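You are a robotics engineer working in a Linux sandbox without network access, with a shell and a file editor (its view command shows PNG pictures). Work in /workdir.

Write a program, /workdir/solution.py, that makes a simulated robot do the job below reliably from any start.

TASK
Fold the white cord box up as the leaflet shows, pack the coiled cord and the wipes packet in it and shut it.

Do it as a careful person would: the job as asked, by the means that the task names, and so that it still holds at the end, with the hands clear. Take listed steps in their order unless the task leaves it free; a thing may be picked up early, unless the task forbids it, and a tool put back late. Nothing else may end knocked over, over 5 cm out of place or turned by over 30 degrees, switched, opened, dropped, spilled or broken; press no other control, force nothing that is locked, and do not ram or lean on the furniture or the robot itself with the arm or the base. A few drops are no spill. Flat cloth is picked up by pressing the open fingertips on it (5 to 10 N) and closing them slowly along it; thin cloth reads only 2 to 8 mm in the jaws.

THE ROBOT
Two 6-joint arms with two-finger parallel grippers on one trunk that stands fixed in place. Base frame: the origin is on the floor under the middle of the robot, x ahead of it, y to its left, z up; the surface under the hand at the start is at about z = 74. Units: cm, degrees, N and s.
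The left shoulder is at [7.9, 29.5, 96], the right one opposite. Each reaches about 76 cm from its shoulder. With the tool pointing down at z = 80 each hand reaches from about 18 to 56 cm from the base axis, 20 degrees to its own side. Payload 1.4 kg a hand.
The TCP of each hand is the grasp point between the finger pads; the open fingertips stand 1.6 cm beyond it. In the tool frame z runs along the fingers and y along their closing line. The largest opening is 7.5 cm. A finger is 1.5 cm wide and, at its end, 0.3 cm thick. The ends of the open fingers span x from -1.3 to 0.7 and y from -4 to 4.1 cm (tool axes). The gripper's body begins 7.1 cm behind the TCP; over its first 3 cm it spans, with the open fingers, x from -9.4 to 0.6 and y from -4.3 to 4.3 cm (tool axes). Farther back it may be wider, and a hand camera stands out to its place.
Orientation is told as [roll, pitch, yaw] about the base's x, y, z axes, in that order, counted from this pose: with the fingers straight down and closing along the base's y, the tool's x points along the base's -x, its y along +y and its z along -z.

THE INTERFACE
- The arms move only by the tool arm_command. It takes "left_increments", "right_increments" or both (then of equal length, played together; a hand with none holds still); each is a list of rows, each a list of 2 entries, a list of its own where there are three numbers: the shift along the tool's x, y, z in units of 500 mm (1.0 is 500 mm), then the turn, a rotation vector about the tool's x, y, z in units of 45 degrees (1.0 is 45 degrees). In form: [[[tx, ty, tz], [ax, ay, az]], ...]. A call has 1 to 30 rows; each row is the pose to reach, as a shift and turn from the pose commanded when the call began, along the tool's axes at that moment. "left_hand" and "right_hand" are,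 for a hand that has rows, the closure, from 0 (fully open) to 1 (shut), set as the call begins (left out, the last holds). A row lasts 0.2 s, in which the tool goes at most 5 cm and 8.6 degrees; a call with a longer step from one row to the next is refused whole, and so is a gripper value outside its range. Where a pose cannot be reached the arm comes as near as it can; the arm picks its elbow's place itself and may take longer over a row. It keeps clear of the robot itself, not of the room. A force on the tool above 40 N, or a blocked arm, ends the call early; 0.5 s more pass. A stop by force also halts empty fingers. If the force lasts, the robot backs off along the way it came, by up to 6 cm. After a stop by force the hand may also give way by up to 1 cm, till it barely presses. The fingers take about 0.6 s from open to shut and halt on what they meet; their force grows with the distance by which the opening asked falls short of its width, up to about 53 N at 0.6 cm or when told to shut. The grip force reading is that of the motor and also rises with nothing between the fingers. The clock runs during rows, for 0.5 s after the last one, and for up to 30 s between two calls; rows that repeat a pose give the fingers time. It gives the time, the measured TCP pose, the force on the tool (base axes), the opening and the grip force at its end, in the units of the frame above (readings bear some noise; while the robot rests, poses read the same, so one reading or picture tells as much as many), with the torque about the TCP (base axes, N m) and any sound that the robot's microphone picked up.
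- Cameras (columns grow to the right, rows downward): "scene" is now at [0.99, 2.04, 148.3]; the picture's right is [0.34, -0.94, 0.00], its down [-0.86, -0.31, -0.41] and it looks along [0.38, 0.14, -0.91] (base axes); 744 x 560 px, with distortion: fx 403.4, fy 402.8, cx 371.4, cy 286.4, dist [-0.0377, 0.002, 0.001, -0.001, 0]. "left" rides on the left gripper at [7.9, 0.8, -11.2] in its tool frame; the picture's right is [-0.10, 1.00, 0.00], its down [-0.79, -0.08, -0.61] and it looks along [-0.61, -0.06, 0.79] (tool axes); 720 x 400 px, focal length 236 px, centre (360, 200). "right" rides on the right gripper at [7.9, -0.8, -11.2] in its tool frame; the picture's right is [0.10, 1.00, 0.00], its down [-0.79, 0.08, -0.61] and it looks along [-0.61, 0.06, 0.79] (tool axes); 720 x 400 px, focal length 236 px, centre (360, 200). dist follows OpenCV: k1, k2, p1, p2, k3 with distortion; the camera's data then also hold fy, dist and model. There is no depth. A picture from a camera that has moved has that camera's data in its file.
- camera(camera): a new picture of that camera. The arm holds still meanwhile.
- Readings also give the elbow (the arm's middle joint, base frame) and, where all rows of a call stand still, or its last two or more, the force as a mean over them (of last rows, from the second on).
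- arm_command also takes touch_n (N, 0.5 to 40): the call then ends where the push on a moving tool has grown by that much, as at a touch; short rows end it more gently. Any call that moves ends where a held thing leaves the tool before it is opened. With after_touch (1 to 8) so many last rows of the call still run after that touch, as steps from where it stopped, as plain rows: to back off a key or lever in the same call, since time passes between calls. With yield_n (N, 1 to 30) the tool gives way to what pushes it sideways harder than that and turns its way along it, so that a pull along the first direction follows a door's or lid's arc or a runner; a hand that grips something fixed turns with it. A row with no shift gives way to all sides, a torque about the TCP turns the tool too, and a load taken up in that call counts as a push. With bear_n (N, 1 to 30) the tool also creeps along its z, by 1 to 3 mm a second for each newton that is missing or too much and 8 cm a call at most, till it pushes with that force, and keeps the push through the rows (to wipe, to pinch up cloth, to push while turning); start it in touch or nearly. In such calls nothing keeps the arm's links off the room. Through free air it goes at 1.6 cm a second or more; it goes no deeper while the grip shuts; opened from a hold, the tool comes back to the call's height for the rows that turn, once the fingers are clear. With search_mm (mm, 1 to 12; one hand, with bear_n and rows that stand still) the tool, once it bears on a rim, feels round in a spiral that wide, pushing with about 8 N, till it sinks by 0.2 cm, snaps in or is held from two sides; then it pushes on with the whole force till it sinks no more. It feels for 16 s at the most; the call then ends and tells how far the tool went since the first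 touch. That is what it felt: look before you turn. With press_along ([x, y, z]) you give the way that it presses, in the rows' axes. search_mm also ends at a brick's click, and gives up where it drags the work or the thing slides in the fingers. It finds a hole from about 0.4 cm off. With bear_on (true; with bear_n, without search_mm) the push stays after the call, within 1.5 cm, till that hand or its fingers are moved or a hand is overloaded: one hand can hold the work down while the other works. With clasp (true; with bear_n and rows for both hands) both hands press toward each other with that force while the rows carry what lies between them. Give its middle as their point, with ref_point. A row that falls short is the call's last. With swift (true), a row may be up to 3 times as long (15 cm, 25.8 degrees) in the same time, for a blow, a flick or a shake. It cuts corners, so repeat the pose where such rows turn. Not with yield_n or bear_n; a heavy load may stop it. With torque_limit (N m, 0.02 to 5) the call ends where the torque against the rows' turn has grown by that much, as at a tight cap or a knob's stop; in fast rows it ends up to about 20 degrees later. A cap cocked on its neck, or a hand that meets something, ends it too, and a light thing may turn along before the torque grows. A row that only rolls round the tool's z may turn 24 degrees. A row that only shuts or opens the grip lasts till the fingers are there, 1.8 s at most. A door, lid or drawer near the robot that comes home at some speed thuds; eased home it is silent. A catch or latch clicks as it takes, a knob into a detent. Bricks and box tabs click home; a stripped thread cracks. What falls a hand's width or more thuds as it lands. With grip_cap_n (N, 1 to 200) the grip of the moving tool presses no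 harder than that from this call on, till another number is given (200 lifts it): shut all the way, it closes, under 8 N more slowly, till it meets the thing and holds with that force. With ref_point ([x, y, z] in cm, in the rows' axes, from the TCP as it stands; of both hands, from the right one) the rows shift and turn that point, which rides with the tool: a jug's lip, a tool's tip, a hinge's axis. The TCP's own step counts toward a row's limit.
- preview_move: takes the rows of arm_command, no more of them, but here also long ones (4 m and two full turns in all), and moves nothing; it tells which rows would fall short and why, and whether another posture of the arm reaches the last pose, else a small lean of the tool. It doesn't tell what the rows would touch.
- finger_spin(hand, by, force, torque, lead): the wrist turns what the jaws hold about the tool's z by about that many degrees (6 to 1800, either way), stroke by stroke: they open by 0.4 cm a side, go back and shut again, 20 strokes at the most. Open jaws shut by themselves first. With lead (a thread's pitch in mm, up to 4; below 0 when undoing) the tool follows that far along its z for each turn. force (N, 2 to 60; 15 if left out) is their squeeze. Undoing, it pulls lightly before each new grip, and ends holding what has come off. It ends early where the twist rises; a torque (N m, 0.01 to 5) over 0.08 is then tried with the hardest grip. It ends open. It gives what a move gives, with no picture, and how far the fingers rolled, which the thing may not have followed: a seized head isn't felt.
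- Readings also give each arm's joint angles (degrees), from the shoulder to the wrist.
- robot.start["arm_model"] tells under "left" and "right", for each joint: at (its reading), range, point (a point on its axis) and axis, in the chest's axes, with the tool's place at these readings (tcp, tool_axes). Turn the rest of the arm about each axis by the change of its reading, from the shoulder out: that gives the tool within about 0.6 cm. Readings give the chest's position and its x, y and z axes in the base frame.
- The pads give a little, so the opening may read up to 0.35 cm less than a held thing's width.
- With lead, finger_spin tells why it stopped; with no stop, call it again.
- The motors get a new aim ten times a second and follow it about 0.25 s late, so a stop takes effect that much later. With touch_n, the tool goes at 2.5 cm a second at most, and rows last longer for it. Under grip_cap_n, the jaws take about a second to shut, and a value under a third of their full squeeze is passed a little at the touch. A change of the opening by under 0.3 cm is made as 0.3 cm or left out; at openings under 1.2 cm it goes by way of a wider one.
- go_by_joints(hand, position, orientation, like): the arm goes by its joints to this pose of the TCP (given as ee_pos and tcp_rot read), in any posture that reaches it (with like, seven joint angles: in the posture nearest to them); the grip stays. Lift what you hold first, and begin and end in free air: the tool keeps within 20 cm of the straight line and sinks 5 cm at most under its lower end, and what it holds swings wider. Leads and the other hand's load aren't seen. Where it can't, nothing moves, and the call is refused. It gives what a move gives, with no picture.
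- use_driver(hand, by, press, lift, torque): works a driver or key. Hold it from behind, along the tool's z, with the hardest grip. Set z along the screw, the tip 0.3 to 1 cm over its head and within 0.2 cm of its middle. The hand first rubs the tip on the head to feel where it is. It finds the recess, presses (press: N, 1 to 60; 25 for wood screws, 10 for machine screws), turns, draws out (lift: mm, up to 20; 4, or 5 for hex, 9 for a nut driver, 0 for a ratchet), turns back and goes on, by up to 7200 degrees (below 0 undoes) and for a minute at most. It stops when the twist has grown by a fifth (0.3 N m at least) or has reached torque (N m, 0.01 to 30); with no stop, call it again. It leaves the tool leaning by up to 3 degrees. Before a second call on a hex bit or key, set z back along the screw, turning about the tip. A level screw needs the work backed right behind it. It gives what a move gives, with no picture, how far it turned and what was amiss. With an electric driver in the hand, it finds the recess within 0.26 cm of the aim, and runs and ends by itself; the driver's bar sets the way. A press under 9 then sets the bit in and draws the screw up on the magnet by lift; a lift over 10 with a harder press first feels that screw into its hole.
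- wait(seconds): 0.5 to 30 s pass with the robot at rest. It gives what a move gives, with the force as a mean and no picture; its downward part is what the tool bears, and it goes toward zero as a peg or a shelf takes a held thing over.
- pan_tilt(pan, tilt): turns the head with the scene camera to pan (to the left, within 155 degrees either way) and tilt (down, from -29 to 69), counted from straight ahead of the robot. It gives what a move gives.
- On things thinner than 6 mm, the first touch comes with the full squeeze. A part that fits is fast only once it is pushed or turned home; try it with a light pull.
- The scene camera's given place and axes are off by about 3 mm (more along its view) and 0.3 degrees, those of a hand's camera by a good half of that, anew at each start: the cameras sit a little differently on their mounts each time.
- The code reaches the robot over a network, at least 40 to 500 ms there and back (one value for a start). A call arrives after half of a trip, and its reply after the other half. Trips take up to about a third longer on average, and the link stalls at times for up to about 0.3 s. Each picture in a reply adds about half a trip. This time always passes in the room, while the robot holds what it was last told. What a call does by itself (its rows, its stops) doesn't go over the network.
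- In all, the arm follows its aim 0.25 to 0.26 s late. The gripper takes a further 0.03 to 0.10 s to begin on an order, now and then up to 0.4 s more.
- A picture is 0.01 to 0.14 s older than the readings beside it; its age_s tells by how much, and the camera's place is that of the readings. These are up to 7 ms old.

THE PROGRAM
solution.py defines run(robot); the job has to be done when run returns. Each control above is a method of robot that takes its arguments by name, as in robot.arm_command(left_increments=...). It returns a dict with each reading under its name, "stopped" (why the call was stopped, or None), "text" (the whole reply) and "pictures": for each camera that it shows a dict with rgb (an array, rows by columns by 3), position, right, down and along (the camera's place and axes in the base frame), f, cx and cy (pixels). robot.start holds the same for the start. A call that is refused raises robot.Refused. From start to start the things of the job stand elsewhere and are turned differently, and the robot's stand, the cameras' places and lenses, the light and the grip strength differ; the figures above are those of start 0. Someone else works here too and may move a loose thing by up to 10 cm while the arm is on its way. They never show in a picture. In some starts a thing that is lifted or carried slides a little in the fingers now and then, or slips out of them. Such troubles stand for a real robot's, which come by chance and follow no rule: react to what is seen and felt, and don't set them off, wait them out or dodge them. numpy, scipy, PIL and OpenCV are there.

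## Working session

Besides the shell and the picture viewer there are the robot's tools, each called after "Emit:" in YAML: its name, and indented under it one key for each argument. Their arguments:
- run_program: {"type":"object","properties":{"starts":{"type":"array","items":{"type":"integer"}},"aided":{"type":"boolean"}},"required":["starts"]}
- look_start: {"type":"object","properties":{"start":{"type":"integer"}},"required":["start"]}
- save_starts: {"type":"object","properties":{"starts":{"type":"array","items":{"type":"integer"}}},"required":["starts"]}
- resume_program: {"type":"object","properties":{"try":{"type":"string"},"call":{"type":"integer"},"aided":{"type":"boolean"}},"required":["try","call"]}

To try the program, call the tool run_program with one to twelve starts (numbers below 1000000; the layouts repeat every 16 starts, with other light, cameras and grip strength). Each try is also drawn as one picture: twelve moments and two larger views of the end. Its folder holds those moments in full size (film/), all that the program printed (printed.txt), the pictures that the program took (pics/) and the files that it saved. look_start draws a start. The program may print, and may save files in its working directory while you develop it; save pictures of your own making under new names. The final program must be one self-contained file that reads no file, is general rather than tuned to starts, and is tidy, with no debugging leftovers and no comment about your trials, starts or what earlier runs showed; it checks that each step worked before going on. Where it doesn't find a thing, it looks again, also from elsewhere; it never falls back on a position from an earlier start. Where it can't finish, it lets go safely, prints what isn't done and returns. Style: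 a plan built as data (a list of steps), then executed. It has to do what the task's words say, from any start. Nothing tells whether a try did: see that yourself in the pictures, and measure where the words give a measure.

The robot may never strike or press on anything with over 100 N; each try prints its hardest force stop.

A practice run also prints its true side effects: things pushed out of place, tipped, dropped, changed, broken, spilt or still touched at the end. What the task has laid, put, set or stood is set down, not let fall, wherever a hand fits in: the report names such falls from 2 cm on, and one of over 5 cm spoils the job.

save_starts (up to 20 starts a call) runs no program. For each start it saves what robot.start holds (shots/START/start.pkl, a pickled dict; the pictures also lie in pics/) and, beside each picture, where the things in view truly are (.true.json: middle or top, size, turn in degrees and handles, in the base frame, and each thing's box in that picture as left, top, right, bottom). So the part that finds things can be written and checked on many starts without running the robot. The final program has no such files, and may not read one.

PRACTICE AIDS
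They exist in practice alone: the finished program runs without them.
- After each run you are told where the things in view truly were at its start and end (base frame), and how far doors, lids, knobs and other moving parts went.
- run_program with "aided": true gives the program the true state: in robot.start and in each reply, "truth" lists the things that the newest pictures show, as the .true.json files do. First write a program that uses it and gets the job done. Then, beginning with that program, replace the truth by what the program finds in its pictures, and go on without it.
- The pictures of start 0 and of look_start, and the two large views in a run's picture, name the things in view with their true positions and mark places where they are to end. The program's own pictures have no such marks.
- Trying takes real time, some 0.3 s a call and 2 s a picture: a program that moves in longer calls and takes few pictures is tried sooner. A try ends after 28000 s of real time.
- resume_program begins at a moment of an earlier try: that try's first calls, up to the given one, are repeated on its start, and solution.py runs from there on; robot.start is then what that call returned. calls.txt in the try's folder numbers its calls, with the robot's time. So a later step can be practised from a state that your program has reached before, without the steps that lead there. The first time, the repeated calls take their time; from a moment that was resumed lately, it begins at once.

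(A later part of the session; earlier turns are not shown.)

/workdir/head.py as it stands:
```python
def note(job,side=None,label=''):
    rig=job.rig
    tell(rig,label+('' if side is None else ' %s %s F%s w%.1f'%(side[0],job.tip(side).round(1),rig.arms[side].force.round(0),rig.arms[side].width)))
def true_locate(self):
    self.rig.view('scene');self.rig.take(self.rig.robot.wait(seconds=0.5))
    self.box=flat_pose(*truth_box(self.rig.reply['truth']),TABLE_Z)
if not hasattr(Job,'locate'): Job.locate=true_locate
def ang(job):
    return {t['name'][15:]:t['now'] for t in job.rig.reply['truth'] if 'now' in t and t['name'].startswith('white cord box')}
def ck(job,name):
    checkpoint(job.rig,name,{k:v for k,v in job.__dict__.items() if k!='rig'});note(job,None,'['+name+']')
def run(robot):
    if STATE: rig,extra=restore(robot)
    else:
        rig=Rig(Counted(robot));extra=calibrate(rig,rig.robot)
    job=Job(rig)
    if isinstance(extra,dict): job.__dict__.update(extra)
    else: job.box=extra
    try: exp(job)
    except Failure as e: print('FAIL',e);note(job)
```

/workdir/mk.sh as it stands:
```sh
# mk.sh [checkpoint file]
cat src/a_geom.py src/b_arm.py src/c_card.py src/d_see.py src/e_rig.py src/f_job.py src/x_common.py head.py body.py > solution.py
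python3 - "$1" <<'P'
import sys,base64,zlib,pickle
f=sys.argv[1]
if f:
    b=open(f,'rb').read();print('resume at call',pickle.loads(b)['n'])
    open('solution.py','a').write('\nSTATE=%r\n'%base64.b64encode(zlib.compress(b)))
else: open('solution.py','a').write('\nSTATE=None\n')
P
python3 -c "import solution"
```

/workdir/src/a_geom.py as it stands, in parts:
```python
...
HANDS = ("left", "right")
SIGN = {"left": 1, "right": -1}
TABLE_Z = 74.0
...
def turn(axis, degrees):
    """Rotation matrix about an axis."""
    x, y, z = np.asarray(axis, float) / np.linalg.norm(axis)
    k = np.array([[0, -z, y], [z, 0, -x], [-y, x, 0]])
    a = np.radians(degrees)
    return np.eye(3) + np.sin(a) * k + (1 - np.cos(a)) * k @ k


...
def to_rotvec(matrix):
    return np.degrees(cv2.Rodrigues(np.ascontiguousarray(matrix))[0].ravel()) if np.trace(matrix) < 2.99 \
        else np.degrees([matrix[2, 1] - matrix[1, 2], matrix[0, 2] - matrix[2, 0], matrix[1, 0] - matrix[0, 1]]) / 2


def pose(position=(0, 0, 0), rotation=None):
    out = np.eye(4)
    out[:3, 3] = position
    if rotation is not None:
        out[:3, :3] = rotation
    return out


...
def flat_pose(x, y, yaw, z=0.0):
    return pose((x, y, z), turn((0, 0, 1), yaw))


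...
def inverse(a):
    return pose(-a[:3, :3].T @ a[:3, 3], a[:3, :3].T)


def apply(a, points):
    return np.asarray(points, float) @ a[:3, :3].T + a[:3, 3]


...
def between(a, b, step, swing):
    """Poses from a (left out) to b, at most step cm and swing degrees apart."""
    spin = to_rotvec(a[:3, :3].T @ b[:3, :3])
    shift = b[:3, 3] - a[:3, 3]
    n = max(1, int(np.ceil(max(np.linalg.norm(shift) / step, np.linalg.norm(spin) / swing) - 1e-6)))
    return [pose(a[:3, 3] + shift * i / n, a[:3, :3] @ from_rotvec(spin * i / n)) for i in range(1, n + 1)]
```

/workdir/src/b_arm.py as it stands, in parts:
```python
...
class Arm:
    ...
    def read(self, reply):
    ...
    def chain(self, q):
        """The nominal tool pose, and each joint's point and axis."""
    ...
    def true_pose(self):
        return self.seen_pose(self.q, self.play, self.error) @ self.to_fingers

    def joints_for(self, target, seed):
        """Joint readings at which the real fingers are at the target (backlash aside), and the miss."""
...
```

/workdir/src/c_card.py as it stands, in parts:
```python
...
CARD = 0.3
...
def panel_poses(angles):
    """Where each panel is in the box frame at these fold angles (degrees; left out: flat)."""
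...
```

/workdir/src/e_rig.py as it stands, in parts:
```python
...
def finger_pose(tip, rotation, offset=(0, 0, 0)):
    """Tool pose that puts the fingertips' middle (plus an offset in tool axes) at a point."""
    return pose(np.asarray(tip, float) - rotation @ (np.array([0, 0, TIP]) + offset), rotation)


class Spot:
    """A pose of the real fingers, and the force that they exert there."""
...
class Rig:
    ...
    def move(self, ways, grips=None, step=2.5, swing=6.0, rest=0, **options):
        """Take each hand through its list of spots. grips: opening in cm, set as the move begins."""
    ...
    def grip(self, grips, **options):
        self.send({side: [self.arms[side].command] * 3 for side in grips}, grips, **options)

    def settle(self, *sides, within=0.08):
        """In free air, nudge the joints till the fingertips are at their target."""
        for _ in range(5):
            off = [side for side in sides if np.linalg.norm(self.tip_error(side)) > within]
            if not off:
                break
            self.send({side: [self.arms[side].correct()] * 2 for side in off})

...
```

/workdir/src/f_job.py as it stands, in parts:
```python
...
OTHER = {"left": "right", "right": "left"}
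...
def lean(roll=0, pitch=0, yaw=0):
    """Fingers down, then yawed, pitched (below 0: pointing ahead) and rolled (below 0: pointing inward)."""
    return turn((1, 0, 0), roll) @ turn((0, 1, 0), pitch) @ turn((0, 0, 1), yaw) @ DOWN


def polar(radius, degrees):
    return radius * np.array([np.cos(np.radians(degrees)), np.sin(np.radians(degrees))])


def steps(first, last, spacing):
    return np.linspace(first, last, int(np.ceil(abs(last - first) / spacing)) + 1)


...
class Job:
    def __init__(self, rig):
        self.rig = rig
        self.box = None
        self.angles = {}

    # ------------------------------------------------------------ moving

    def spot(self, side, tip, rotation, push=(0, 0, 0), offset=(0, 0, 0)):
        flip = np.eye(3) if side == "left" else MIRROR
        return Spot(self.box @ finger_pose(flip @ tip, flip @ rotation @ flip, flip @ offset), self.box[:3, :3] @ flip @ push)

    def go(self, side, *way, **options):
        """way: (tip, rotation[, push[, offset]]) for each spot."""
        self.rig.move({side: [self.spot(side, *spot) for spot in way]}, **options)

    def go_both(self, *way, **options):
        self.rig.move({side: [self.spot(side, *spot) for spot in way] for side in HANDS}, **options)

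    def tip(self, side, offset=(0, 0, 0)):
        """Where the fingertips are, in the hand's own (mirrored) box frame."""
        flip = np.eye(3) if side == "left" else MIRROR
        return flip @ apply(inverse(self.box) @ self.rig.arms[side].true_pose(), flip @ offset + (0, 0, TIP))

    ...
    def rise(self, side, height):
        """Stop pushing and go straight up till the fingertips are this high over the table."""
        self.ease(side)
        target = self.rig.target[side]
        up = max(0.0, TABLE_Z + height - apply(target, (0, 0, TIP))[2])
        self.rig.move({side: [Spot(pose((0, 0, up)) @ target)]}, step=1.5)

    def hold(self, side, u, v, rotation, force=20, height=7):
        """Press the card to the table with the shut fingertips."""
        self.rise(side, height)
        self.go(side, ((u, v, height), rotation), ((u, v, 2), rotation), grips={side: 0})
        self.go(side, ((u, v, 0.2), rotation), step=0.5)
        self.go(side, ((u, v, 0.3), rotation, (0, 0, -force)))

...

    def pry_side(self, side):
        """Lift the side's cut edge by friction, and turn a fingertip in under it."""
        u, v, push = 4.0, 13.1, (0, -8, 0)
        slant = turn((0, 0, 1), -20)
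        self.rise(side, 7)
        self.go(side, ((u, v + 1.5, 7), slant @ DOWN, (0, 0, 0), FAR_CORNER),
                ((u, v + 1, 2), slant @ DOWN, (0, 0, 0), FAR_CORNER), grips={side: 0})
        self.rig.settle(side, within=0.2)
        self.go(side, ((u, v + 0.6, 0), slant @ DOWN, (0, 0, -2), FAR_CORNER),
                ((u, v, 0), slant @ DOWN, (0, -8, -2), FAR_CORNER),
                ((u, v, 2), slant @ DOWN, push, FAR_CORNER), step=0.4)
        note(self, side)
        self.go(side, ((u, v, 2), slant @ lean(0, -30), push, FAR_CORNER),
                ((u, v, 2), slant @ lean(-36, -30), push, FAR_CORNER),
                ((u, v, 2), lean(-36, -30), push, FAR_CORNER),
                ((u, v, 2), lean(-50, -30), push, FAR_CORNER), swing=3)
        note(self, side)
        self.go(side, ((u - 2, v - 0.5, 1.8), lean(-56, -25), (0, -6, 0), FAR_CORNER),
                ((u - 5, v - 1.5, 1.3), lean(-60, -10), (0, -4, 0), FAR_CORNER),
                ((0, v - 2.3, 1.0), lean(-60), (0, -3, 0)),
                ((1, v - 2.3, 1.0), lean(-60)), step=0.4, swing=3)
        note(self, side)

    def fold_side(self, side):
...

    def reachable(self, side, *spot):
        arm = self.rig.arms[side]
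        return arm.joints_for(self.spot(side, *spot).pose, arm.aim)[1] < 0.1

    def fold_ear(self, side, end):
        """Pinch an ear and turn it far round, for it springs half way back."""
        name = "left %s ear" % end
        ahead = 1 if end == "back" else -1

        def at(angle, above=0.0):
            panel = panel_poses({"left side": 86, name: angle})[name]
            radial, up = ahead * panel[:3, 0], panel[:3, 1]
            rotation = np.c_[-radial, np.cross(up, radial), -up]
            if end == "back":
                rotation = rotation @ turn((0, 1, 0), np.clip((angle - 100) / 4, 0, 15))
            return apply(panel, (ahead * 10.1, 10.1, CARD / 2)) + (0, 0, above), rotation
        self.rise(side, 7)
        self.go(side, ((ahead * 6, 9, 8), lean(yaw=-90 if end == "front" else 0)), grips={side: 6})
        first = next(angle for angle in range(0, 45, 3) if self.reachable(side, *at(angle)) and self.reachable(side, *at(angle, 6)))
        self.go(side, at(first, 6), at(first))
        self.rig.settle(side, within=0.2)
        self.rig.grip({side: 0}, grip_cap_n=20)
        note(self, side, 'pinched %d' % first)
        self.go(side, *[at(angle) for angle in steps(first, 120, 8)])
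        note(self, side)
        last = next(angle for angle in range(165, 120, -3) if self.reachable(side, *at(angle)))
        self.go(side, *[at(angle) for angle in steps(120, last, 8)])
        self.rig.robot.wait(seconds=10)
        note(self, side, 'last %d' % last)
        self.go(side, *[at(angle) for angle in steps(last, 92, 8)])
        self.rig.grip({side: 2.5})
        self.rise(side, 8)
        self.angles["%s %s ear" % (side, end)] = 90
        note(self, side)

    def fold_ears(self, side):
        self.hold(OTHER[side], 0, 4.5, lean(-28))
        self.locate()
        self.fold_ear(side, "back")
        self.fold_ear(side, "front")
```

Emit:
resume_program:
  try: "009_start4"
  call: 44
  aided: true

```text
start 4: the program ran to its end; ended at 73 s after 18 calls; force stops 0; side effects: none; picture: runs/031_start4/film.png
truly, at the start (base frame, cm): white cord box middle [37.6, 4.7, 74.1], turned -91.0 degrees; coiled cord middle [48.0, 26.0, 74.8], turned 103.0 degrees; white cord box inside top [37.8, 4.7, 74.3], turned -91.0 degrees; wipes packet middle [33.4, -21.0, 74.8], turned 142.0 degrees; white cord box right front ear middle [28.6, -6.0, 74.1], turned to -0.0 degrees (shut 90.0, open 0.0); white cord box right side middle [37.5, -6.1, 74.1], turned to -0.0 degrees (shut 90.0, open 0.0); white cord box right back ear middle [46.0, -6.1, 74.1], turned to 0.0 degrees (shut 90.0, open 0.0); white cord box front wall middle [29.0, 4.8, 74.1], turned to -0.0 degrees (shut 90.0, open 0.0); white cord box left front ear middle [28.9, 15.5, 74.1], turned to -0.0 degrees (shut 90.0, open 0.0); white cord box wall top middle [26.3, 4.8, 74.1], turned to -0.0 degrees (shut 90.0, open 0.0); white cord box inner wall middle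 [23.6, 4.8, 74.1], turned to 0.0 degrees (shut 90.0, open 0.0); white cord box left side middle [37.7, 15.5, 74.1], turned to -0.0 degrees (shut 90.0, open 0.0); white cord box back wall middle [46.2, 4.6, 74.1], turned to -0.0 degrees (shut 90.0, open 0.0); white cord box right lid wing middle [54.5, -5.2, 74.1], turned to 0.0 degrees (shut 90.0, open 0.0); white cord box left back ear middle [46.3, 15.3, 74.1], turned to 0.0 degrees (shut 90.0, open 0.0); white cord box lid middle [54.3, 4.5, 74.1], turned to -0.0 degrees (shut 90.0, open 0.0)
truly, at the end (base frame, cm): white cord box middle [33.6, -0.4, 74.2], turned -89.0 degrees; coiled cord middle [48.0, 26.0, 74.8], turned 103.0 degrees; white cord box inside top [33.7, -0.4, 74.3], turned -89.0 degrees; wipes packet middle [33.4, -21.0, 74.8], turned 142.0 degrees; white cord box left side middle [33.4, 10.4, 74.2], turned to 2.1 degrees (shut 90.0, open 0.0); white cord box right side middle [33.7, -11.2, 74.3], turned to 3.5 degrees (shut 90.0, open 0.0); white cord box left back ear middle [41.9, 10.5, 74.2], turned to 0.0 degrees (shut 90.0, open 0.0); white cord box right back ear middle [42.3, -11.0, 74.3], turned to 0.0 degrees (shut 90.0, open 0.0); white cord box back wall middle [42.2, -0.3, 74.2], turned to 0.0 degrees (shut 90.0, open 0.0); white cord box left front ear middle [24.5, 10.2, 74.2], turned to -0.0 degrees (shut 90.0, open 0.0); white cord box right front ear middle [24.9, -11.3, 74.3], turned to -0.0 degrees (shut 90.0, open 0.0); white cord box left lid wing middle [50.4, 9.6, 74.2], turned to 0.0 degrees (shut 90.0, open 0.0); white cord box right lid wing middle [50.7, -9.8, 74.2], turned to 0.1 degrees (shut 90.0, open 0.0); white cord box front wall middle [24.9, -0.6, 74.2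], turned to -0.1 degrees (shut 90.0, open 0.0); white cord box lid middle [50.3, -0.1, 74.2], turned to 0.2 degrees (shut 90.0, open 0.0); white cord box wall top middle [22.2, -0.6, 74.2], turned to -0.0 degrees (shut 90.0, open 0.0)
truly, parts that move: white cord box right front ear turns from 90 (shut) to 0 (open) degrees: -0 at the start, -0 to -0 on the way, -0 at the end; white cord box right side turns from 90 (shut) to 0 (open) degrees: -0 at the start, -0 to 7.8 on the way, 3.5 at the end; white cord box right back ear turns from 90 (shut) to 0 (open) degrees: 0 at the start, 0 to 0 on the way, 0 at the end; white cord box front wall turns from 90 (shut) to 0 (open) degrees: -0 at the start, -0.1 to -0 on the way, -0.1 at the end; white cord box left front ear turns from 90 (shut) to 0 (open) degrees: -0 at the start, -0 to -0 on the way, -0 at the end; white cord box wall top turns from 90 (shut) to 0 (open) degrees: -0 at the start, -0 to -0 on the way, -0 at the end; white cord box inner wall turns from 90 (shut) to 0 (open) degrees: 0 at the start, 0 to 0 on the way, 0 at the end; white cord box left side turns from 90 (shut) to 0 (open) degrees: -0 at the start, -0 to 7.2 on the way, 2.1 at the end
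[ 3.6 13.  -0. ] F[-7. 11.  5.] [ 3.9 12.7  0.1] F[ -3. -10.   4.] |  | 37.6 4.8 74.2 y-0.6 t0
[ 3.7 13.   0.8] F[-1.  9. -3.] [ 3.9 12.7  0.9] F[ 0. -7. -4.] | Ls1.1 Rs1.3 B-0.3 | 37.6 4.8 74.7 y-1.0 t0
[ 4.  12.8  1.1] F[ 6.  5. -2.] [ 4.2 13.   1.2] F[ 6. -4. -2.] | Ls1.3 Rs1.6 B-0.3 | 33.4 -0.2 75.1 y0.4 t1
[carried] | Ls1.3 Rs1.6 B-0.3 | 33.5 -0.2 75.1 y0.8 t1
[ 4.  12.7  1.8] F[-0.  8. -5.] [ 4.5 13.1  1.9] F[-1. -7. -4.] | Ls1.3 Rs1.6 B-0.3 | 33.5 -0.3 75.8 y1.0 t1
12[ 4.  12.6  1.9] F[ 0. 12. -4.] [ 4.6 13.   2. ] F[ 0. -9. -4.] | Ls2.6 Rs3.0 B-0.3 | 33.6 -0.3 75.8 y1.4 t1
16[ 4.  12.5  2. ] F[-1. 15. -4.] [ 4.6 12.8  2.1] F[ -1. -13.  -3.] | Ls7.2 Rs7.8 B-0.3 | 33.6 -0.3 75.5 y1.2 t1
20[5.8 2.9 5.6] F[ 2. -1. -2.] [6.1 3.3 5.7] F[ 1.  1. -2.] | Ls2.1 Rs3.5 | 33.6 -0.4 74.2 y1.0 t0
30[5.7 7.2 4.2] F[ 1. -1.  1.] [5.7 7.2 4.3] F[ 2.  2. -1.] | Ls2.1 Rs3.5 | 33.6 -0.4 74.2 y1.0 t0
45[5. 8. 4.] F[-2.  1. -1.] [5.  8.  4.2] F[-3. -1. -2.] | Ls2.1 Rs3.5 | 33.6 -0.4 74.2 y1.0 t0
60[4.9 8.2 4.5] F[-4.  3. -0.] [4.6 8.2 4.4] F[-4. -2. -1.] | Ls2.1 Rs3.5 | 33.6 -0.4 74.2 y1.0 t0
75[3.9 8.6 3.5] F[-7.  4.  2.] [4.  8.5 3.5] F[-6. -5.  1.] | Ls2.1 Rs3.5 | 33.6 -0.4 74.2 y1.0 t0
90[3.6 8.6 3.3] F[-7.  5.  1.] [3.6 8.5 3.3] F[-7. -4.  1.] | Ls2.1 Rs3.5 | 33.6 -0.4 74.2 y1.0 t0
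```

```bash
cd /workdir; python3 - <<'P'
s=open('src/f_job.py').read()
i=s.index('    def fold_ear(self');j=s.index('    def fold_ears(')
s=s[:i]+'''    def fold_ear(self, side, end):
        """Pinch an ear and turn it far round, for it springs half way back."""
        name = "left %s ear" % end
        ahead = 1 if end == "back" else -1

        def at(angle, above=0.0, hand_angle=0):
            hand_angle = max(angle, hand_angle)
            axes = panel_poses({"left side": 86, name: hand_angle})[name]
            radial, up = ahead * axes[:3, 0], axes[:3, 1]
            tilt = np.interp(hand_angle, (100, 160), (0, 15)) if end == "back" else np.interp(hand_angle, (30, 90), (-25, 0))
            tip = apply(panel_poses({"left side": 86, name: angle})[name], (ahead * 10.1, 10.1, CARD / 2))
            return tip + (0, 0, above), np.c_[-radial, np.cross(up, radial), -up] @ turn((0, 1, 0), tilt)
        self.rise(side, 7)
        self.go(side, ((ahead * 6, 9, 8), lean(yaw=-90 if end == "front" else 0)), grips={side: 6})
        first = next(angle for angle in range(0, 60, 3)
                     if all(self.reachable(side, *at(*where, angle)) for where in ((0, 6), (0, 0), (angle, 0))))
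        self.go(side, at(0, 6, first), at(0, 0, first))
        self.rig.settle(side, within=0.2)
        self.go(side, at(first), grips={side: 0}, step=0.4, rest=2, grip_cap_n=20)
        note(self, side, 'pinched %d' % first)
        self.go(side, *[at(angle) for angle in steps(first, 120, 8)])
        last = next(angle for angle in range(165, 120, -3) if self.reachable(side, *at(angle)))
        self.go(side, *[at(angle) for angle in steps(120, last, 8)])
        self.rig.robot.wait(seconds=10)
        note(self, side, 'last %d' % last)
        self.go(side, *[at(angle) for angle in steps(last, 92, 8)])
        self.rig.grip({side: 2.5})
        self.rise(side, 8)
        self.angles["%s %s ear" % (side, end)] = 90
        note(self, side)

'''+s[j:]
s=s.replace('''    def pry_side(self''','''    def carry_blank(self, goal):
        """Clasp the flat blank by its two side edges and set it down at the goal."""
        u, v, upright, push = 4.0, 13.27, lean(-5), (0, -8, 0)
        self.go_both(((u, v + 1, 7), upright), ((u, v + 1, 1.5), upright), grips={side: 0 for side in HANDS})
        self.rig.settle(*HANDS, within=0.2)
        self.go_both(((u, v + 0.7, 0), upright, (0, 0, -2)), ((u, v, 0), upright, (0, -8, -2)), ((u, v, 1.2), upright, push), step=0.4)
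        ways = {side: [] for side in HANDS}
        for self.box in between(self.box, goal, 0.8, 2):
            for side in HANDS:
                ways[side].append(self.spot(side, (u, v, 1.2), upright, push))
        self.rig.move(ways)
        self.go_both(((u, v, 0.3), upright, push), ((u, v + 0.3, 0.3), upright), ((u, v + 1, 0.6), upright), step=0.4)
        self.go_both(((u, v + 1, 7), upright))
        self.locate()

    def pry_side(self''')
open('src/f_job.py','w').write(s)
P
cat > body.py <<'P'
def exp(job):
    job.locate()
    job.carry_blank(flat_pose(33,0,0,TABLE_Z));ck(job,'placed')
    job.fold_side('left');ck(job,'ls')
    job.fold_side('right');ck(job,'rs')
    job.fold_ears('right');ck(job,'re')
    job.fold_ears('left');ck(job,'le')
P
sh mk.sh runs/009_start4/ck_cal.pkl
```

```text
resume at call 44
```

Emit:
resume_program:
  try: "009_start4"
  call: 44
  aided: true

```text
start 4: the program ran to its end; ended at 256 s after 98 calls; force stops 0; side effects: cord box is still touched; picture: runs/032_start4/film.png
truly, at the start (base frame, cm): white cord box middle [37.6, 4.7, 74.1], turned -91.0 degrees; coiled cord middle [48.0, 26.0, 74.8], turned 103.0 degrees; white cord box inside top [37.8, 4.7, 74.3], turned -91.0 degrees; wipes packet middle [33.4, -21.0, 74.8], turned 142.0 degrees; white cord box right front ear middle [28.6, -6.0, 74.1], turned to -0.0 degrees (shut 90.0, open 0.0); white cord box right side middle [37.5, -6.1, 74.1], turned to -0.0 degrees (shut 90.0, open 0.0); white cord box right back ear middle [46.0, -6.1, 74.1], turned to 0.0 degrees (shut 90.0, open 0.0); white cord box front wall middle [29.0, 4.8, 74.1], turned to -0.0 degrees (shut 90.0, open 0.0); white cord box left front ear middle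 [28.9, 15.5, 74.1], turned to -0.0 degrees (shut 90.0, open 0.0); white cord box wall top middle [26.3, 4.8, 74.1], turned to -0.0 degrees (shut 90.0, open 0.0); white cord box inner wall middle [23.6, 4.8, 74.1], turned to 0.0 degrees (shut 90.0, open 0.0); white cord box left side middle [37.7, 15.5, 74.1], turned to -0.0 degrees (shut 90.0, open 0.0); white cord box back wall middle [46.2, 4.6, 74.1], turned to -0.0 degrees (shut 90.0, open 0.0); white cord box right lid wing middle [54.5, -5.2, 74.1], turned to 0.0 degrees (shut 90.0, open 0.0); white cord box left back ear middle [46.3, 15.3, 74.1], turned to 0.0 degrees (shut 90.0, open 0.0); white cord box lid middle [54.3, 4.5, 74.1], turned to -0.0 degrees (shut 90.0, open 0.0)
truly, at the end (base frame, cm): white cord box middle [32.5, 1.3, 74.1], turned -94.0 degrees; coiled cord middle [48.0, 26.0, 74.8], turned 103.0 degrees; white cord box inside top [32.6, 1.3, 74.3], turned -94.0 degrees; wipes packet middle [33.5, -21.0, 74.8], turned 142.0 degrees; white cord box left side middle [33.1, 10.3, 76.4], turned to 76.1 degrees (shut 90.0, open 0.0); white cord box right front ear middle [23.1, -7.1, 76.4], turned to -0.7 degrees (shut 90.0, open 0.0); white cord box left back ear middle [41.6, 9.8, 76.4], turned to -0.8 degrees (shut 90.0, open 0.0); white cord box left front ear middle [24.2, 10.9, 76.4], turned to -0.7 degrees (shut 90.0, open 0.0); white cord box front wall middle [23.9, 1.9, 74.2], turned to 0.0 degrees (shut 90.0, open 0.0); white cord box back wall middle [41.1, 0.8, 74.1], turned to 0.1 degrees (shut 90.0, open 0.0); white cord box right side middle [31.9, -7.6, 76.5], turned to 76.6 degrees (shut 90.0, open 0.0); white cord box wall top middle [21.2, 2.1, 74.2], turned to -0.0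 degrees (shut 90.0, open 0.0); white cord box inner wall middle [18.5, 2.2, 74.2], turned to -0.0 degrees (shut 90.0, open 0.0); white cord box right back ear middle [37.8, -5.4, 77.0], turned to 93.2 degrees (shut 90.0, open 0.0); white cord box left lid wing middle [50.1, 9.9, 74.2], turned to 1.2 degrees (shut 90.0, open 0.0); white cord box lid middle [49.2, 0.2, 74.2], turned to -0.1 degrees (shut 90.0, open 0.0)
truly, parts that move: white cord box right front ear turns from 90 (shut) to 0 (open) degrees: -0 at the start, -9.9 to 0.3 on the way, -0.7 at the end; white cord box right side turns from 90 (shut) to 0 (open) degrees: -0 at the start, -0.2 to 139.3 on the way, 76.6 at the end; white cord box right back ear turns from 90 (shut) to 0 (open) degrees: 0 at the start, -9.9 to 164.9 on the way, 93.2 at the end; white cord box front wall turns from 90 (shut) to 0 (open) degrees: -0 at the start, -0.1 to 0.4 on the way, 0 at the end; white cord box left front ear turns from 90 (shut) to 0 (open) degrees: -0 at the start, -6.7 to -0 on the way, -0.7 at the end; white cord box wall top turns from 90 (shut) to 0 (open) degrees: -0 at the start, -0 to -0 on the way, -0 at the end; white cord box inner wall turns from 90 (shut) to 0 (open) degrees: 0 at the start, 0 to 0 on the way, -0 at the end; white cord box left side turns from 90 (shut) to 0 (open) degrees: -0 at the start, -0 to 137.7 on the way, 76.1 at the end
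[placed] | Ls1.3 Rs1.1 | 33.6 0.0 74.2 y0.4 t0
 l [ 3.5 13.   1.9] F[ 2.  7. -3.] w0.0 | Ls1.2 Rb0.5 B-0.3 | 33.6 0.0 75.1 y0.4 t4
 l [ 2.7 12.5  1.6] F[2. 4. 4.] w0.0 | Ls1.2 Rb0.5 B-0.3 | 33.3 -0.2 75.2 y1.4 t5
 l [ 1.  10.8  0.8] F[-4. -1.  4.] w0.0 | Ls1.4 Rb0.5 B-0.4 | 33.2 -0.3 75.5 y1.8 t6
 l [ 1.6 11.4  0.2] F[-4. -1. -0.] w0.0 | Ls22.0 Rs1.4 Rf0.3 Rb0.5 | 33.3 -0.3 74.1 y1.8 t0
 l [0.3 5.9 2.6] F[-4.  4.  8.] w0.0 | Ls135.4 Rs1.4 Lf-1.3 Rf0.3 Lb-1.3 Rb0.5 | 33.2 -0.3 74.1 y1.8 t0
[ls] | Ls81.8 Rs1.3 Lf-0.8 Rf0.3 Lb-0.8 Rb0.5 Rw0.7 | 33.2 -0.3 74.1 y1.8 t0
 r [ 3.5 13.   1.8] F[-1. -9. -5.] w0.0 | Ls81.5 Rs5.8 Lf-0.8 Rf0.3 Lb-0.8 Rb0.4 B1.4 Rw0.7 | 33.2 -0.2 74.7 y2.4 t4
 r [ 2.8 12.2  1.8] F[ 2. -3.  4.] w0.0 | Ls81.5 Rs5.2 Lf-0.8 Rf0.3 Lb-0.8 Rb0.4 F0.4 B1.7 Lw0.7 Rw0.7 | 33.1 0.0 74.9 y1.4 t5
 r [-0.8 11.3  1. ] F[-10.  -4.   8.] w0.0 | Ls80.9 Rs3.8 Lf-0.8 Rf0.3 Lb-0.9 Rb0.4 F0.4 B0.9 Lw1.2 Rw0.7 | 32.1 0.9 74.7 y-5.7 t4
 r [ 2.3 12.4  1.1] F[-5. -1.  5.] w0.0 | Ls80.9 Rs20.4 Lf-0.8 Rf0.3 Lb-0.8 Rb0.4 F0.4 Rw0.7 | 32.5 1.3 74.1 y-3.7 t0
 r [0.3 5.8 2.7] F[-4. -6.  9.] w0.0 | Ls80.9 Rs136.3 Lf-0.8 Rf-2.5 Lb-0.8 Rb-2.5 Rw0.7 | 32.5 1.3 74.1 y-3.5 t0
[rs] | Ls80.9 Rs82.8 Lf-0.8 Rf-0.8 Lb-0.8 Rb-0.7 Rw0.7 | 32.5 1.3 74.1 y-3.5 t0
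pinched 0 r [10.5  8.4  1.9] F[3. 3. 0.] w0.2 | Ls76.1 Rs86.0 Lf-0.7 Rf-0.7 Lb-0.8 Rb0.8 Rw0.7 | 32.5 1.3 74.1 y-3.5 t0
last 165 r [2.2 7.6 2.1] F[ 4.  4. -2.] w0.2 | Ls76.1 Rs85.9 Lf-0.7 Rf-0.7 Lb-0.8 Rb164.0 Rw0.6 | 32.5 1.3 74.1 y-3.7 t0
 r [5.8 4.4 7.8] F[-1. -1. -4.] w2.5 | Ls76.1 Rs76.6 Lf-0.7 Rf-0.7 Lb-0.8 Rb93.2 Rw0.6 | 32.5 1.3 74.1 y-3.7 t0
FAIL a move was cut short: right hand out of reach, approached as far as the arm can: row 16 (row 16: the arm would meet the robot's body; short by 1.4 cm and 0.0 degrees)
 | Ls76.1 Rs76.6 Lf-0.7 Rf-0.7 Lb-0.8 Rb93.2 Lw1.2 | 32.5 1.3 74.1 y-3.7 t0
```

```bash
cd /workdir; cat >> head.py <<'P'
def prev(job,side,*spots):
    arm=job.rig.arms[side];rows=[];seed=arm.aim
    for sp in spots:
        q,miss=arm.joints_for(job.spot(side,*sp).pose,seed);seed=q
        if miss>0.2: return 'K'
        st=inverse(arm.command)@arm.chain(q)[0]
        rows.append([(st[:3,3]/50).tolist(),(to_rotvec(st[:3,:3])/45).tolist()])
    t=job.rig.robot.preview_move(**{side+'_increments':rows})['text']
    import re
    m=re.findall(r'short by ([\d.]+) cm',t)
    return ('B' if 'body' in t else 'O' if 'other' in t else 'x')+m[-1] if m else 'ok'
P
cat > body.py <<'P'
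def exp(job):
    side='right'
    job.hold('left',0,4.5,lean(-28))
    job.box=flat_pose(32.5,0,0,TABLE_Z)
    job.go(side,((-4,8,12),lean(yaw=-90)),grips={side:6})
    def at(angle,w,hand,tilt,r=4.2):
        e=np.array([-np.cos(np.radians(hand)),-np.sin(np.radians(hand)),0]);up=np.array([0,0,1.])
        return (-5.92-r*np.cos(np.radians(angle)),8.5-r*np.sin(np.radians(angle)),w),np.c_[-e,np.cross(up,e),-up]@turn((0,1,0),-tilt)
    for w in (1.8,2.8):
      for hand in (20,35,50):
        print(w,hand,[ (tilt,prev(job,side,at(0,12,hand,tilt),at(0,w,hand,tilt))) for tilt in (0,15,25,35,45)])
    for a in (30,45,60,75):
        print(a,[ (tilt,prev(job,side,at(a,12,a,tilt),at(a,2.2,a,tilt))) for tilt in (0,15,25,35,45)])
P
sh mk.sh runs/032_start4/ck_rs.pkl
```

```text
resume at call 115
```

Emit:
resume_program:
  try: "032_start4"
  call: 115
  aided: true

```text
start 4: the program ran to its end; ended at 212 s after 51 calls; force stops 0; side effects: cord box is still touched; picture: runs/033_start4/film.png
truly, at the start (base frame, cm): white cord box middle [37.6, 4.7, 74.1], turned -91.0 degrees; coiled cord middle [48.0, 26.0, 74.8], turned 103.0 degrees; white cord box inside top [37.8, 4.7, 74.3], turned -91.0 degrees; wipes packet middle [33.4, -21.0, 74.8], turned 142.0 degrees; white cord box right front ear middle [28.6, -6.0, 74.1], turned to -0.0 degrees (shut 90.0, open 0.0); white cord box right side middle [37.5, -6.1, 74.1], turned to -0.0 degrees (shut 90.0, open 0.0); white cord box right back ear middle [46.0, -6.1, 74.1], turned to 0.0 degrees (shut 90.0, open 0.0); white cord box front wall middle [29.0, 4.8, 74.1], turned to -0.0 degrees (shut 90.0, open 0.0); white cord box left front ear middle [28.9, 15.5, 74.1], turned to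 -0.0 degrees (shut 90.0, open 0.0); white cord box wall top middle [26.3, 4.8, 74.1], turned to -0.0 degrees (shut 90.0, open 0.0); white cord box inner wall middle [23.6, 4.8, 74.1], turned to 0.0 degrees (shut 90.0, open 0.0); white cord box left side middle [37.7, 15.5, 74.1], turned to -0.0 degrees (shut 90.0, open 0.0); white cord box back wall middle [46.2, 4.6, 74.1], turned to -0.0 degrees (shut 90.0, open 0.0); white cord box right lid wing middle [54.5, -5.2, 74.1], turned to 0.0 degrees (shut 90.0, open 0.0); white cord box left back ear middle [46.3, 15.3, 74.1], turned to 0.0 degrees (shut 90.0, open 0.0); white cord box lid middle [54.3, 4.5, 74.1], turned to -0.0 degrees (shut 90.0, open 0.0)
truly, at the end (base frame, cm): white cord box middle [32.5, 1.3, 74.1], turned -94.0 degrees; coiled cord middle [48.0, 26.0, 74.8], turned 103.0 degrees; white cord box inside top [32.7, 1.3, 74.3], turned -94.0 degrees; wipes packet middle [33.5, -21.0, 74.8], turned 142.0 degrees; white cord box left side middle [33.1, 10.2, 76.4], turned to 76.6 degrees (shut 90.0, open 0.0); white cord box left front ear middle [24.3, 10.8, 76.4], turned to -0.7 degrees (shut 90.0, open 0.0); white cord box left back ear middle [41.6, 9.7, 76.4], turned to -0.8 degrees (shut 90.0, open 0.0); white cord box front wall middle [23.9, 1.9, 74.2], turned to 0.1 degrees (shut 90.0, open 0.0); white cord box back wall middle [41.1, 0.8, 74.1], turned to 0.1 degrees (shut 90.0, open 0.0); white cord box right side middle [31.9, -7.4, 76.5], turned to 82.8 degrees (shut 90.0, open 0.0); white cord box right front ear middle [23.1, -6.8, 76.5], turned to -0.8 degrees (shut 90.0, open 0.0); white cord box wall top middle [21.2, 2.0, 74.2], turned to -0.0 degrees (shut 90.0, open 0.0);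 white cord box inner wall middle [18.6, 2.2, 74.2], turned to -0.0 degrees (shut 90.0, open 0.0); white cord box right back ear middle [40.5, -7.9, 76.5], turned to -0.7 degrees (shut 90.0, open 0.0); white cord box left lid wing middle [50.1, 9.9, 74.2], turned to 1.2 degrees (shut 90.0, open 0.0); white cord box lid middle [49.2, 0.2, 74.2], turned to -0.0 degrees (shut 90.0, open 0.0)
truly, parts that move: white cord box right front ear turns from 90 (shut) to 0 (open) degrees: -0 at the start, -9.9 to 0.3 on the way, -0.8 at the end; white cord box right side turns from 90 (shut) to 0 (open) degrees: -0 at the start, -0.2 to 139.3 on the way, 82.8 at the end; white cord box right back ear turns from 90 (shut) to 0 (open) degrees: 0 at the start, -9.9 to 0.5 on the way, -0.7 at the end; white cord box front wall turns from 90 (shut) to 0 (open) degrees: -0 at the start, -0.1 to 0.4 on the way, 0.1 at the end; white cord box left front ear turns from 90 (shut) to 0 (open) degrees: -0 at the start, -6.7 to -0 on the way, -0.7 at the end; white cord box wall top turns from 90 (shut) to 0 (open) degrees: -0 at the start, -0 to -0 on the way, -0 at the end; white cord box inner wall turns from 90 (shut) to 0 (open) degrees: 0 at the start, 0 to 0 on the way, -0 at the end; white cord box left side turns from 90 (shut) to 0 (open) degrees: -0 at the start, -0 to 137.7 on the way, 76.6 at the end
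1.8 20 [(0, 'B6.5'), (15, 'B4.0'), (25, 'B1.9'), (35, 'K'), (45, 'K')]
1.8 35 [(0, 'B7.0'), (15, 'B4.8'), (25, 'B2.7'), (35, 'B0.4'), (45, 'ok')]
1.8 50 [(0, 'B7.1'), (15, 'B5.2'), (25, 'B3.2'), (35, 'B1.0'), (45, 'ok')]
2.8 20 [(0, 'B5.6'), (15, 'B2.9'), (25, 'B0.9'), (35, 'K'), (45, 'K')]
2.8 35 [(0, 'B6.0'), (15, 'B3.7'), (25, 'B1.8'), (35, 'ok'), (45, 'ok')]
2.8 50 [(0, 'B6.2'), (15, 'B4.1'), (25, 'B2.2'), (35, 'ok'), (45, 'ok')]
30 [(0, 'B5.9'), (15, 'B3.4'), (25, 'B1.4'), (35, 'ok'), (45, 'K')]
45 [(0, 'B5.6'), (15, 'B2.9'), (25, 'B0.8'), (35, 'ok'), (45, 'ok')]
60 [(0, 'B4.2'), (15, 'B1.4'), (25, 'ok'), (35, 'ok'), (45, 'ok')]
75 [(0, 'ok'), (15, 'ok'), (25, 'ok'), (35, 'ok'), (45, 'ok')]
```

```bash
cd /workdir; python3 - <<'P'
s=open('src/f_job.py').read()
s=s.replace('''        return Spot(self.box @ finger_pose(flip @ tip, flip @ rotation @ flip, flip @ offset), self.box[:3, :3] @ flip @ push)
''','''        return Spot(self.frame @ finger_pose(flip @ tip, flip @ rotation @ flip, flip @ offset), self.frame[:3, :3] @ flip @ push)
''')
s=s.replace("apply(inverse(self.box) @ self.rig.arms[side].true_pose()","apply(inverse(self.frame) @ self.rig.arms[side].true_pose()")
s=s.replace('''    def spot(self, side, tip''','''    @property
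    def frame(self):
        """The box frame, turned by quarters so that its first axis points away from the robot."""
        return self.box @ flat_pose(0, 0, -90 * self.quarters)

    def spot(self, side, tip''')
s=s.replace('''        self.angles = {}
''','''        self.quarters = 0
        self.angles = {}
''')
i=s.index('    def reachable(self')
s=s[:i]+'''    def reachable(self, side, tool):
        arm = self.rig.arms[side]
        return arm.joints_for(tool, arm.aim)[1] < 0.1

    def follow(self, side, tools, **options):
        self.rig.move({side: [Spot(tool) for tool in tools]}, **options)

    def ear_grip(self, name, angle, side_angle=86, hand_angle=0, flipped=False):
        """The tool pose that pinches an ear from above. Flipped, the fingers' sloping edges face its hinge."""
        wall, end, _ = name.split()
        ahead, outward = 1 if end == "back" else -1, SIGN[wall]
        hand_angle = max(angle, hand_angle)
        axes, panel = (self.box @ panel_poses({wall + " side": side_angle, name: a})[name] for a in (hand_angle, angle))
        radial, up = ahead * axes[:3, 0], outward * axes[:3, 1]
        tilt = 15 if flipped else np.interp(hand_angle, (100, 160), (0, 15))
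        rotation = np.c_[-radial, np.cross(up, radial), -up] @ turn((0, 1, 0), tilt) @ turn((0, 0, 1), 180 * flipped)
        return finger_pose(apply(panel, (ahead * 10.1, outward * (10.7 if flipped else 10.1), CARD / 2)), rotation)

    def fold_ear(self, side, name, flipped=False):
        """Pinch an ear and turn it far round, for it springs half way back."""
        def at(angle, hand_angle=0):
            return self.ear_grip(name, angle, 86, hand_angle, flipped)
        above = pose((0, 0, 6))
        self.rise(side, 8)
        first = next(angle for angle in range(0, 60, 3)
                     if all(self.reachable(side, tool) for tool in (above @ at(0, angle), at(0, angle), at(angle))))
        self.follow(side, [above @ at(60), above @ at(0, first), at(0, first)], grips={side: 5})
        self.rig.settle(side, within=0.2)
        self.follow(side, [at(first)], grips={side: 0}, step=0.4, rest=2, grip_cap_n=20)
        note(self, side, 'pinched %d' % first)
        self.follow(side, [at(angle) for angle in steps(first, 120, 8)])
        last = next(angle for angle in range(165, 120, -3) if self.reachable(side, at(angle)))
        self.follow(side, [at(angle) for angle in steps(120, last, 8)])
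        self.rig.robot.wait(seconds=10)
        note(self, side, 'last %d' % last)
        self.follow(side, [at(angle) for angle in steps(last, 92, 8)])
        self.rig.grip({side: 2.5})
        self.rise(side, 8)
        self.angles[name] = 92
        note(self, side)

    def fold_back_ear(self, side):
        self.hold(OTHER[side], -1, 2.5, lean(-28))
        self.locate()
        self.fold_ear(side, side + " back ear")

    def fold_front_ears(self):
        self.hold("left", 0, 13, lean(-25))
        self.locate()
        self.fold_ear("right", "left front ear")
        self.fold_ear("right", "right front ear", flipped=True)

    def take_by_ear(self):
        """Pinch the left back ear, which is near the card's centre of mass."""
        grip = self.ear_grip("left back ear", 92, 78)
        self.rise("left", 8)
        self.follow("left", [pose((0, 0, 6)) @ grip, grip], grips={"left": 3.5})
        self.rig.settle("left", within=0.2)
        self.rig.grip({"left": 0}, grip_cap_n=30)
        return inverse(self.box) @ grip

    def carry(self, goal):
        self.rise("right", 12)
        self.go("right", ((0, 24, 14), lean()))
        self.locate()
        grip = self.take_by_ear()
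        up = pose((0, 0, 4))
        self.follow("left", [up @ box @ grip for box in [self.box] + between(self.box, goal, 1.5, 4)], step=1.5)
        note(self, "left")
        self.follow("left", [goal @ grip], step=0.8)
        self.rig.grip({"left": 3})
        self.rise("left", 8)
        self.quarters = round(np.degrees(np.arctan2(goal[1, 0], goal[0, 0])) / 90)
        self.locate()

    def roll_front_wall(self):
        side = "right"
        self.rise(side, 8)
        self.go(side, ((0, 19, 8), lean(-30)), ((0, 19, 2), lean(-52)), grips={side: 0})
        self.rise("left", 8)
        self.locate()
        grip = self.take_by_ear()
        self.follow("left", [pose((0, 0, 4)) @ self.box @ grip], step=1.0)
        self.go(side, ((0, 17, 1.3), lean(-52)), ((0, 14, 1.3), lean(-52)), step=1.0)
        note(self, side, 'under')
        self.follow("left", [pose((0, 0, 0.3)) @ self.box @ grip], step=1.0)
        self.rig.grip({"left": 3})
        self.hold("left", -1.5, 1.5, lean(-25), height=8)
        self.locate()
        note(self, side, 'held')

    def roll2(self):
        side = "right"

        def rising(angle):
            y, w = polar(8.3, angle) + polar(0.4, angle - 90)
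            return (0, 6.27 + y, 0.15 + w), lean(-52 + angle / 3), (0, *polar(3, angle + 90))
        self.go(side, *[rising(angle) for angle in steps(15, 90, 8)], step=0.8)
        note(self, side, 'up')

        def rolling(angle, opening):
            """The leading fingertip on the inner wall, at this angle from the front wall's line."""
            top = min(angle / 2, 90)
            y, w = polar(0.68, 90 + top) + polar(3.4, 90 + angle) + polar(0.2, angle)
            return (0, 6.27 + y, 4.88 + w), lean(np.interp(angle, (90, 150), (-18, 0))), \\
                (0, *polar(6 * (angle < 125), 180 + min(angle, 90))), (0, -opening / 2 - 0.1, 0)
        self.go(side, rolling(10, 5), grips={side: 5}, step=0.8)
        note(self, side, 'open')
        self.go(side, *[rolling(angle, 5) for angle in steps(20, 90, 10)], step=0.6)
        note(self, side, 'flat')
        for angle, opening in ((110, 4.8), (125, 4.3), (140, 3.6), (155, 2.7)):
            self.go(side, rolling(angle, opening), grips={side: opening}, step=0.4)
            note(self, side, str(angle))
        self.go(side, ((0, 5.93, 1.5), lean()), grips={side: 0}, step=0.3, rest=4, grip_cap_n=40)
        note(self, side, 'shut')
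        self.rig.grip({side: 3})
        self.rise(side, 8)
        note(self, side, 'free')
'''
open('src/f_job.py','w').write(s)
P
cat > body.py <<'P'
def exp(job):
    job.fold_back_ear('right')
    job.fold_back_ear('left');ck(job,'be')
    job.carry(flat_pose(33,4,90,TABLE_Z));ck(job,'turned')
    job.fold_front_ears();ck(job,'fe')
    job.roll_front_wall();ck(job,'under')
    job.roll2();ck(job,'fw')
P
sed -i 's/^def note(job,side=None,label=.*/def note(job,side=None,label=""):/' head.py
sh mk.sh runs/032_start4/ck_rs.pkl
```

```text
resume at call 115
```

Emit:
resume_program:
  try: "032_start4"
  call: 115
  aided: true

```text
start 4: the program ran to its end; ended at 223 s after 13 calls; force stops 1, the hardest at 40 N; side effects: cord box is still touched; cord box right back ear is still touched; cord box left side is still touched; picture: runs/034_start4/film.png
truly, at the start (base frame, cm): white cord box middle [37.6, 4.7, 74.1], turned -91.0 degrees; coiled cord middle [48.0, 26.0, 74.8], turned 103.0 degrees; white cord box inside top [37.8, 4.7, 74.3], turned -91.0 degrees; wipes packet middle [33.4, -21.0, 74.8], turned 142.0 degrees; white cord box right front ear middle [28.6, -6.0, 74.1], turned to -0.0 degrees (shut 90.0, open 0.0); white cord box right side middle [37.5, -6.1, 74.1], turned to -0.0 degrees (shut 90.0, open 0.0); white cord box right back ear middle [46.0, -6.1, 74.1], turned to 0.0 degrees (shut 90.0, open 0.0); white cord box front wall middle [29.0, 4.8, 74.1], turned to -0.0 degrees (shut 90.0, open 0.0); white cord box left front ear middle [28.9, 15.5, 74.1], turned to -0.0 degrees (shut 90.0, open 0.0); white cord box wall top middle [26.3, 4.8, 74.1], turned to -0.0 degrees (shut 90.0, open 0.0); white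 cord box inner wall middle [23.6, 4.8, 74.1], turned to 0.0 degrees (shut 90.0, open 0.0); white cord box left side middle [37.7, 15.5, 74.1], turned to -0.0 degrees (shut 90.0, open 0.0); white cord box back wall middle [46.2, 4.6, 74.1], turned to -0.0 degrees (shut 90.0, open 0.0); white cord box right lid wing middle [54.5, -5.2, 74.1], turned to 0.0 degrees (shut 90.0, open 0.0); white cord box left back ear middle [46.3, 15.3, 74.1], turned to 0.0 degrees (shut 90.0, open 0.0); white cord box lid middle [54.3, 4.5, 74.1], turned to -0.0 degrees (shut 90.0, open 0.0)
truly, at the end (base frame, cm): white cord box middle [33.4, 1.7, 74.3], turned -88.0 degrees; coiled cord middle [48.0, 26.0, 74.8], turned 103.0 degrees; white cord box inside top [33.5, 1.7, 74.5], turned -88.0 degrees; wipes packet middle [33.5, -21.0, 74.8], turned 142.0 degrees; white cord box right back ear middle [39.0, -4.5, 77.3], turned to 100.5 degrees (shut 90.0, open 0.0); white cord box left front ear middle [24.2, 10.4, 76.4], turned to -0.8 degrees (shut 90.0, open 0.0); white cord box front wall middle [24.7, 1.4, 74.2], turned to 1.3 degrees (shut 90.0, open 0.0); white cord box right side middle [33.6, -7.2, 76.6], turned to 75.6 degrees (shut 90.0, open 0.0); white cord box left side middle [33.0, 10.6, 76.6], turned to 77.2 degrees (shut 90.0, open 0.0); white cord box back wall middle [42.0, 2.0, 74.5], turned to -1.1 degrees (shut 90.0, open 0.0); white cord box wall top middle [22.1, 1.3, 74.2], turned to 0.2 degrees (shut 90.0, open 0.0); white cord box inner wall middle [19.4, 1.2, 74.2], turned to -0.0 degrees (shut 90.0, open 0.0); white cord box lid middle [50.1, 2.3, 74.4], turned to -0.7 degrees (shut 90.0, open 0.0); white cord box right lid wing middle [50.7, -7.3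, 74.4], turned to 0.6 degrees (shut 90.0, open 0.0); white cord box right front ear middle [24.8, -7.6, 76.4], turned to -0.4 degrees (shut 90.0, open 0.0); white cord box left back ear middle [41.6, 11.0, 76.8], turned to -0.8 degrees (shut 90.0, open 0.0)
truly, parts that move: white cord box right front ear turns from 90 (shut) to 0 (open) degrees: -0 at the start, -0.8 to -0 on the way, -0.4 at the end; white cord box right side turns from 90 (shut) to 0 (open) degrees: -0 at the start, -0 to 82.8 on the way, 75.6 at the end; white cord box right back ear turns from 90 (shut) to 0 (open) degrees: 0 at the start, -0.7 to 100.6 on the way, 100.5 at the end; white cord box front wall turns from 90 (shut) to 0 (open) degrees: -0 at the start, -0 to 1.3 on the way, 1.3 at the end; white cord box left front ear turns from 90 (shut) to 0 (open) degrees: -0 at the start, -0.8 to -0 on the way, -0.8 at the end; white cord box wall top turns from 90 (shut) to 0 (open) degrees: -0 at the start, -0 to 0.2 on the way, 0.2 at the end; white cord box inner wall turns from 90 (shut) to 0 (open) degrees: 0 at the start, 0 to 0 on the way, -0 at the end; white cord box left side turns from 90 (shut) to 0 (open) degrees: -0 at the start, -0 to 80.9 on the way, 77.2 at the end
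pinched 0 r [10.3  8.5  1.8] F[ 6.  3. -2.] w3.4 | Ls80.8 Rs82.8 Lf-0.7 Rf-0.8 Lb-0.8 Rb-0.7 Rw0.7 | 32.5 1.3 74.1 y-3.5 t0
FAIL a move was cut short: stopped in row 30 (left hand): the force on the tool passed its limit at 40 N (the readings are from after the stop) (forearm on the other arm); the commanded pose is now the measured one
 | Ls77.4 Rs75.6 Lf-0.8 Rf-0.4 Lb-0.8 Rb100.6 F1.3 B-1.1 D-0.7 Rw0.6 | 33.4 1.7 74.3 y2.1 t1
```

```bash
cd /workdir; python3 - <<'P'
s=open('src/f_job.py').read()
s=s.replace("self.hold(OTHER[side], -1, 2.5, lean(-28))","self.hold(OTHER[side], 16, 6.5, lean(-25), 16)")
s=s.replace("grips={side: 0}, step=0.4, rest=2, grip_cap_n=20","grips={side: 0}, step=0.4, rest=6, grip_cap_n=20")
s=s.replace('self.hold("left", 0, 13, lean(-25))','self.hold("left", 0, 15, lean(-20), 16)')
open('src/f_job.py','w').write(s)
P
sh mk.sh runs/032_start4/ck_rs.pkl
```

```text
resume at call 115
```

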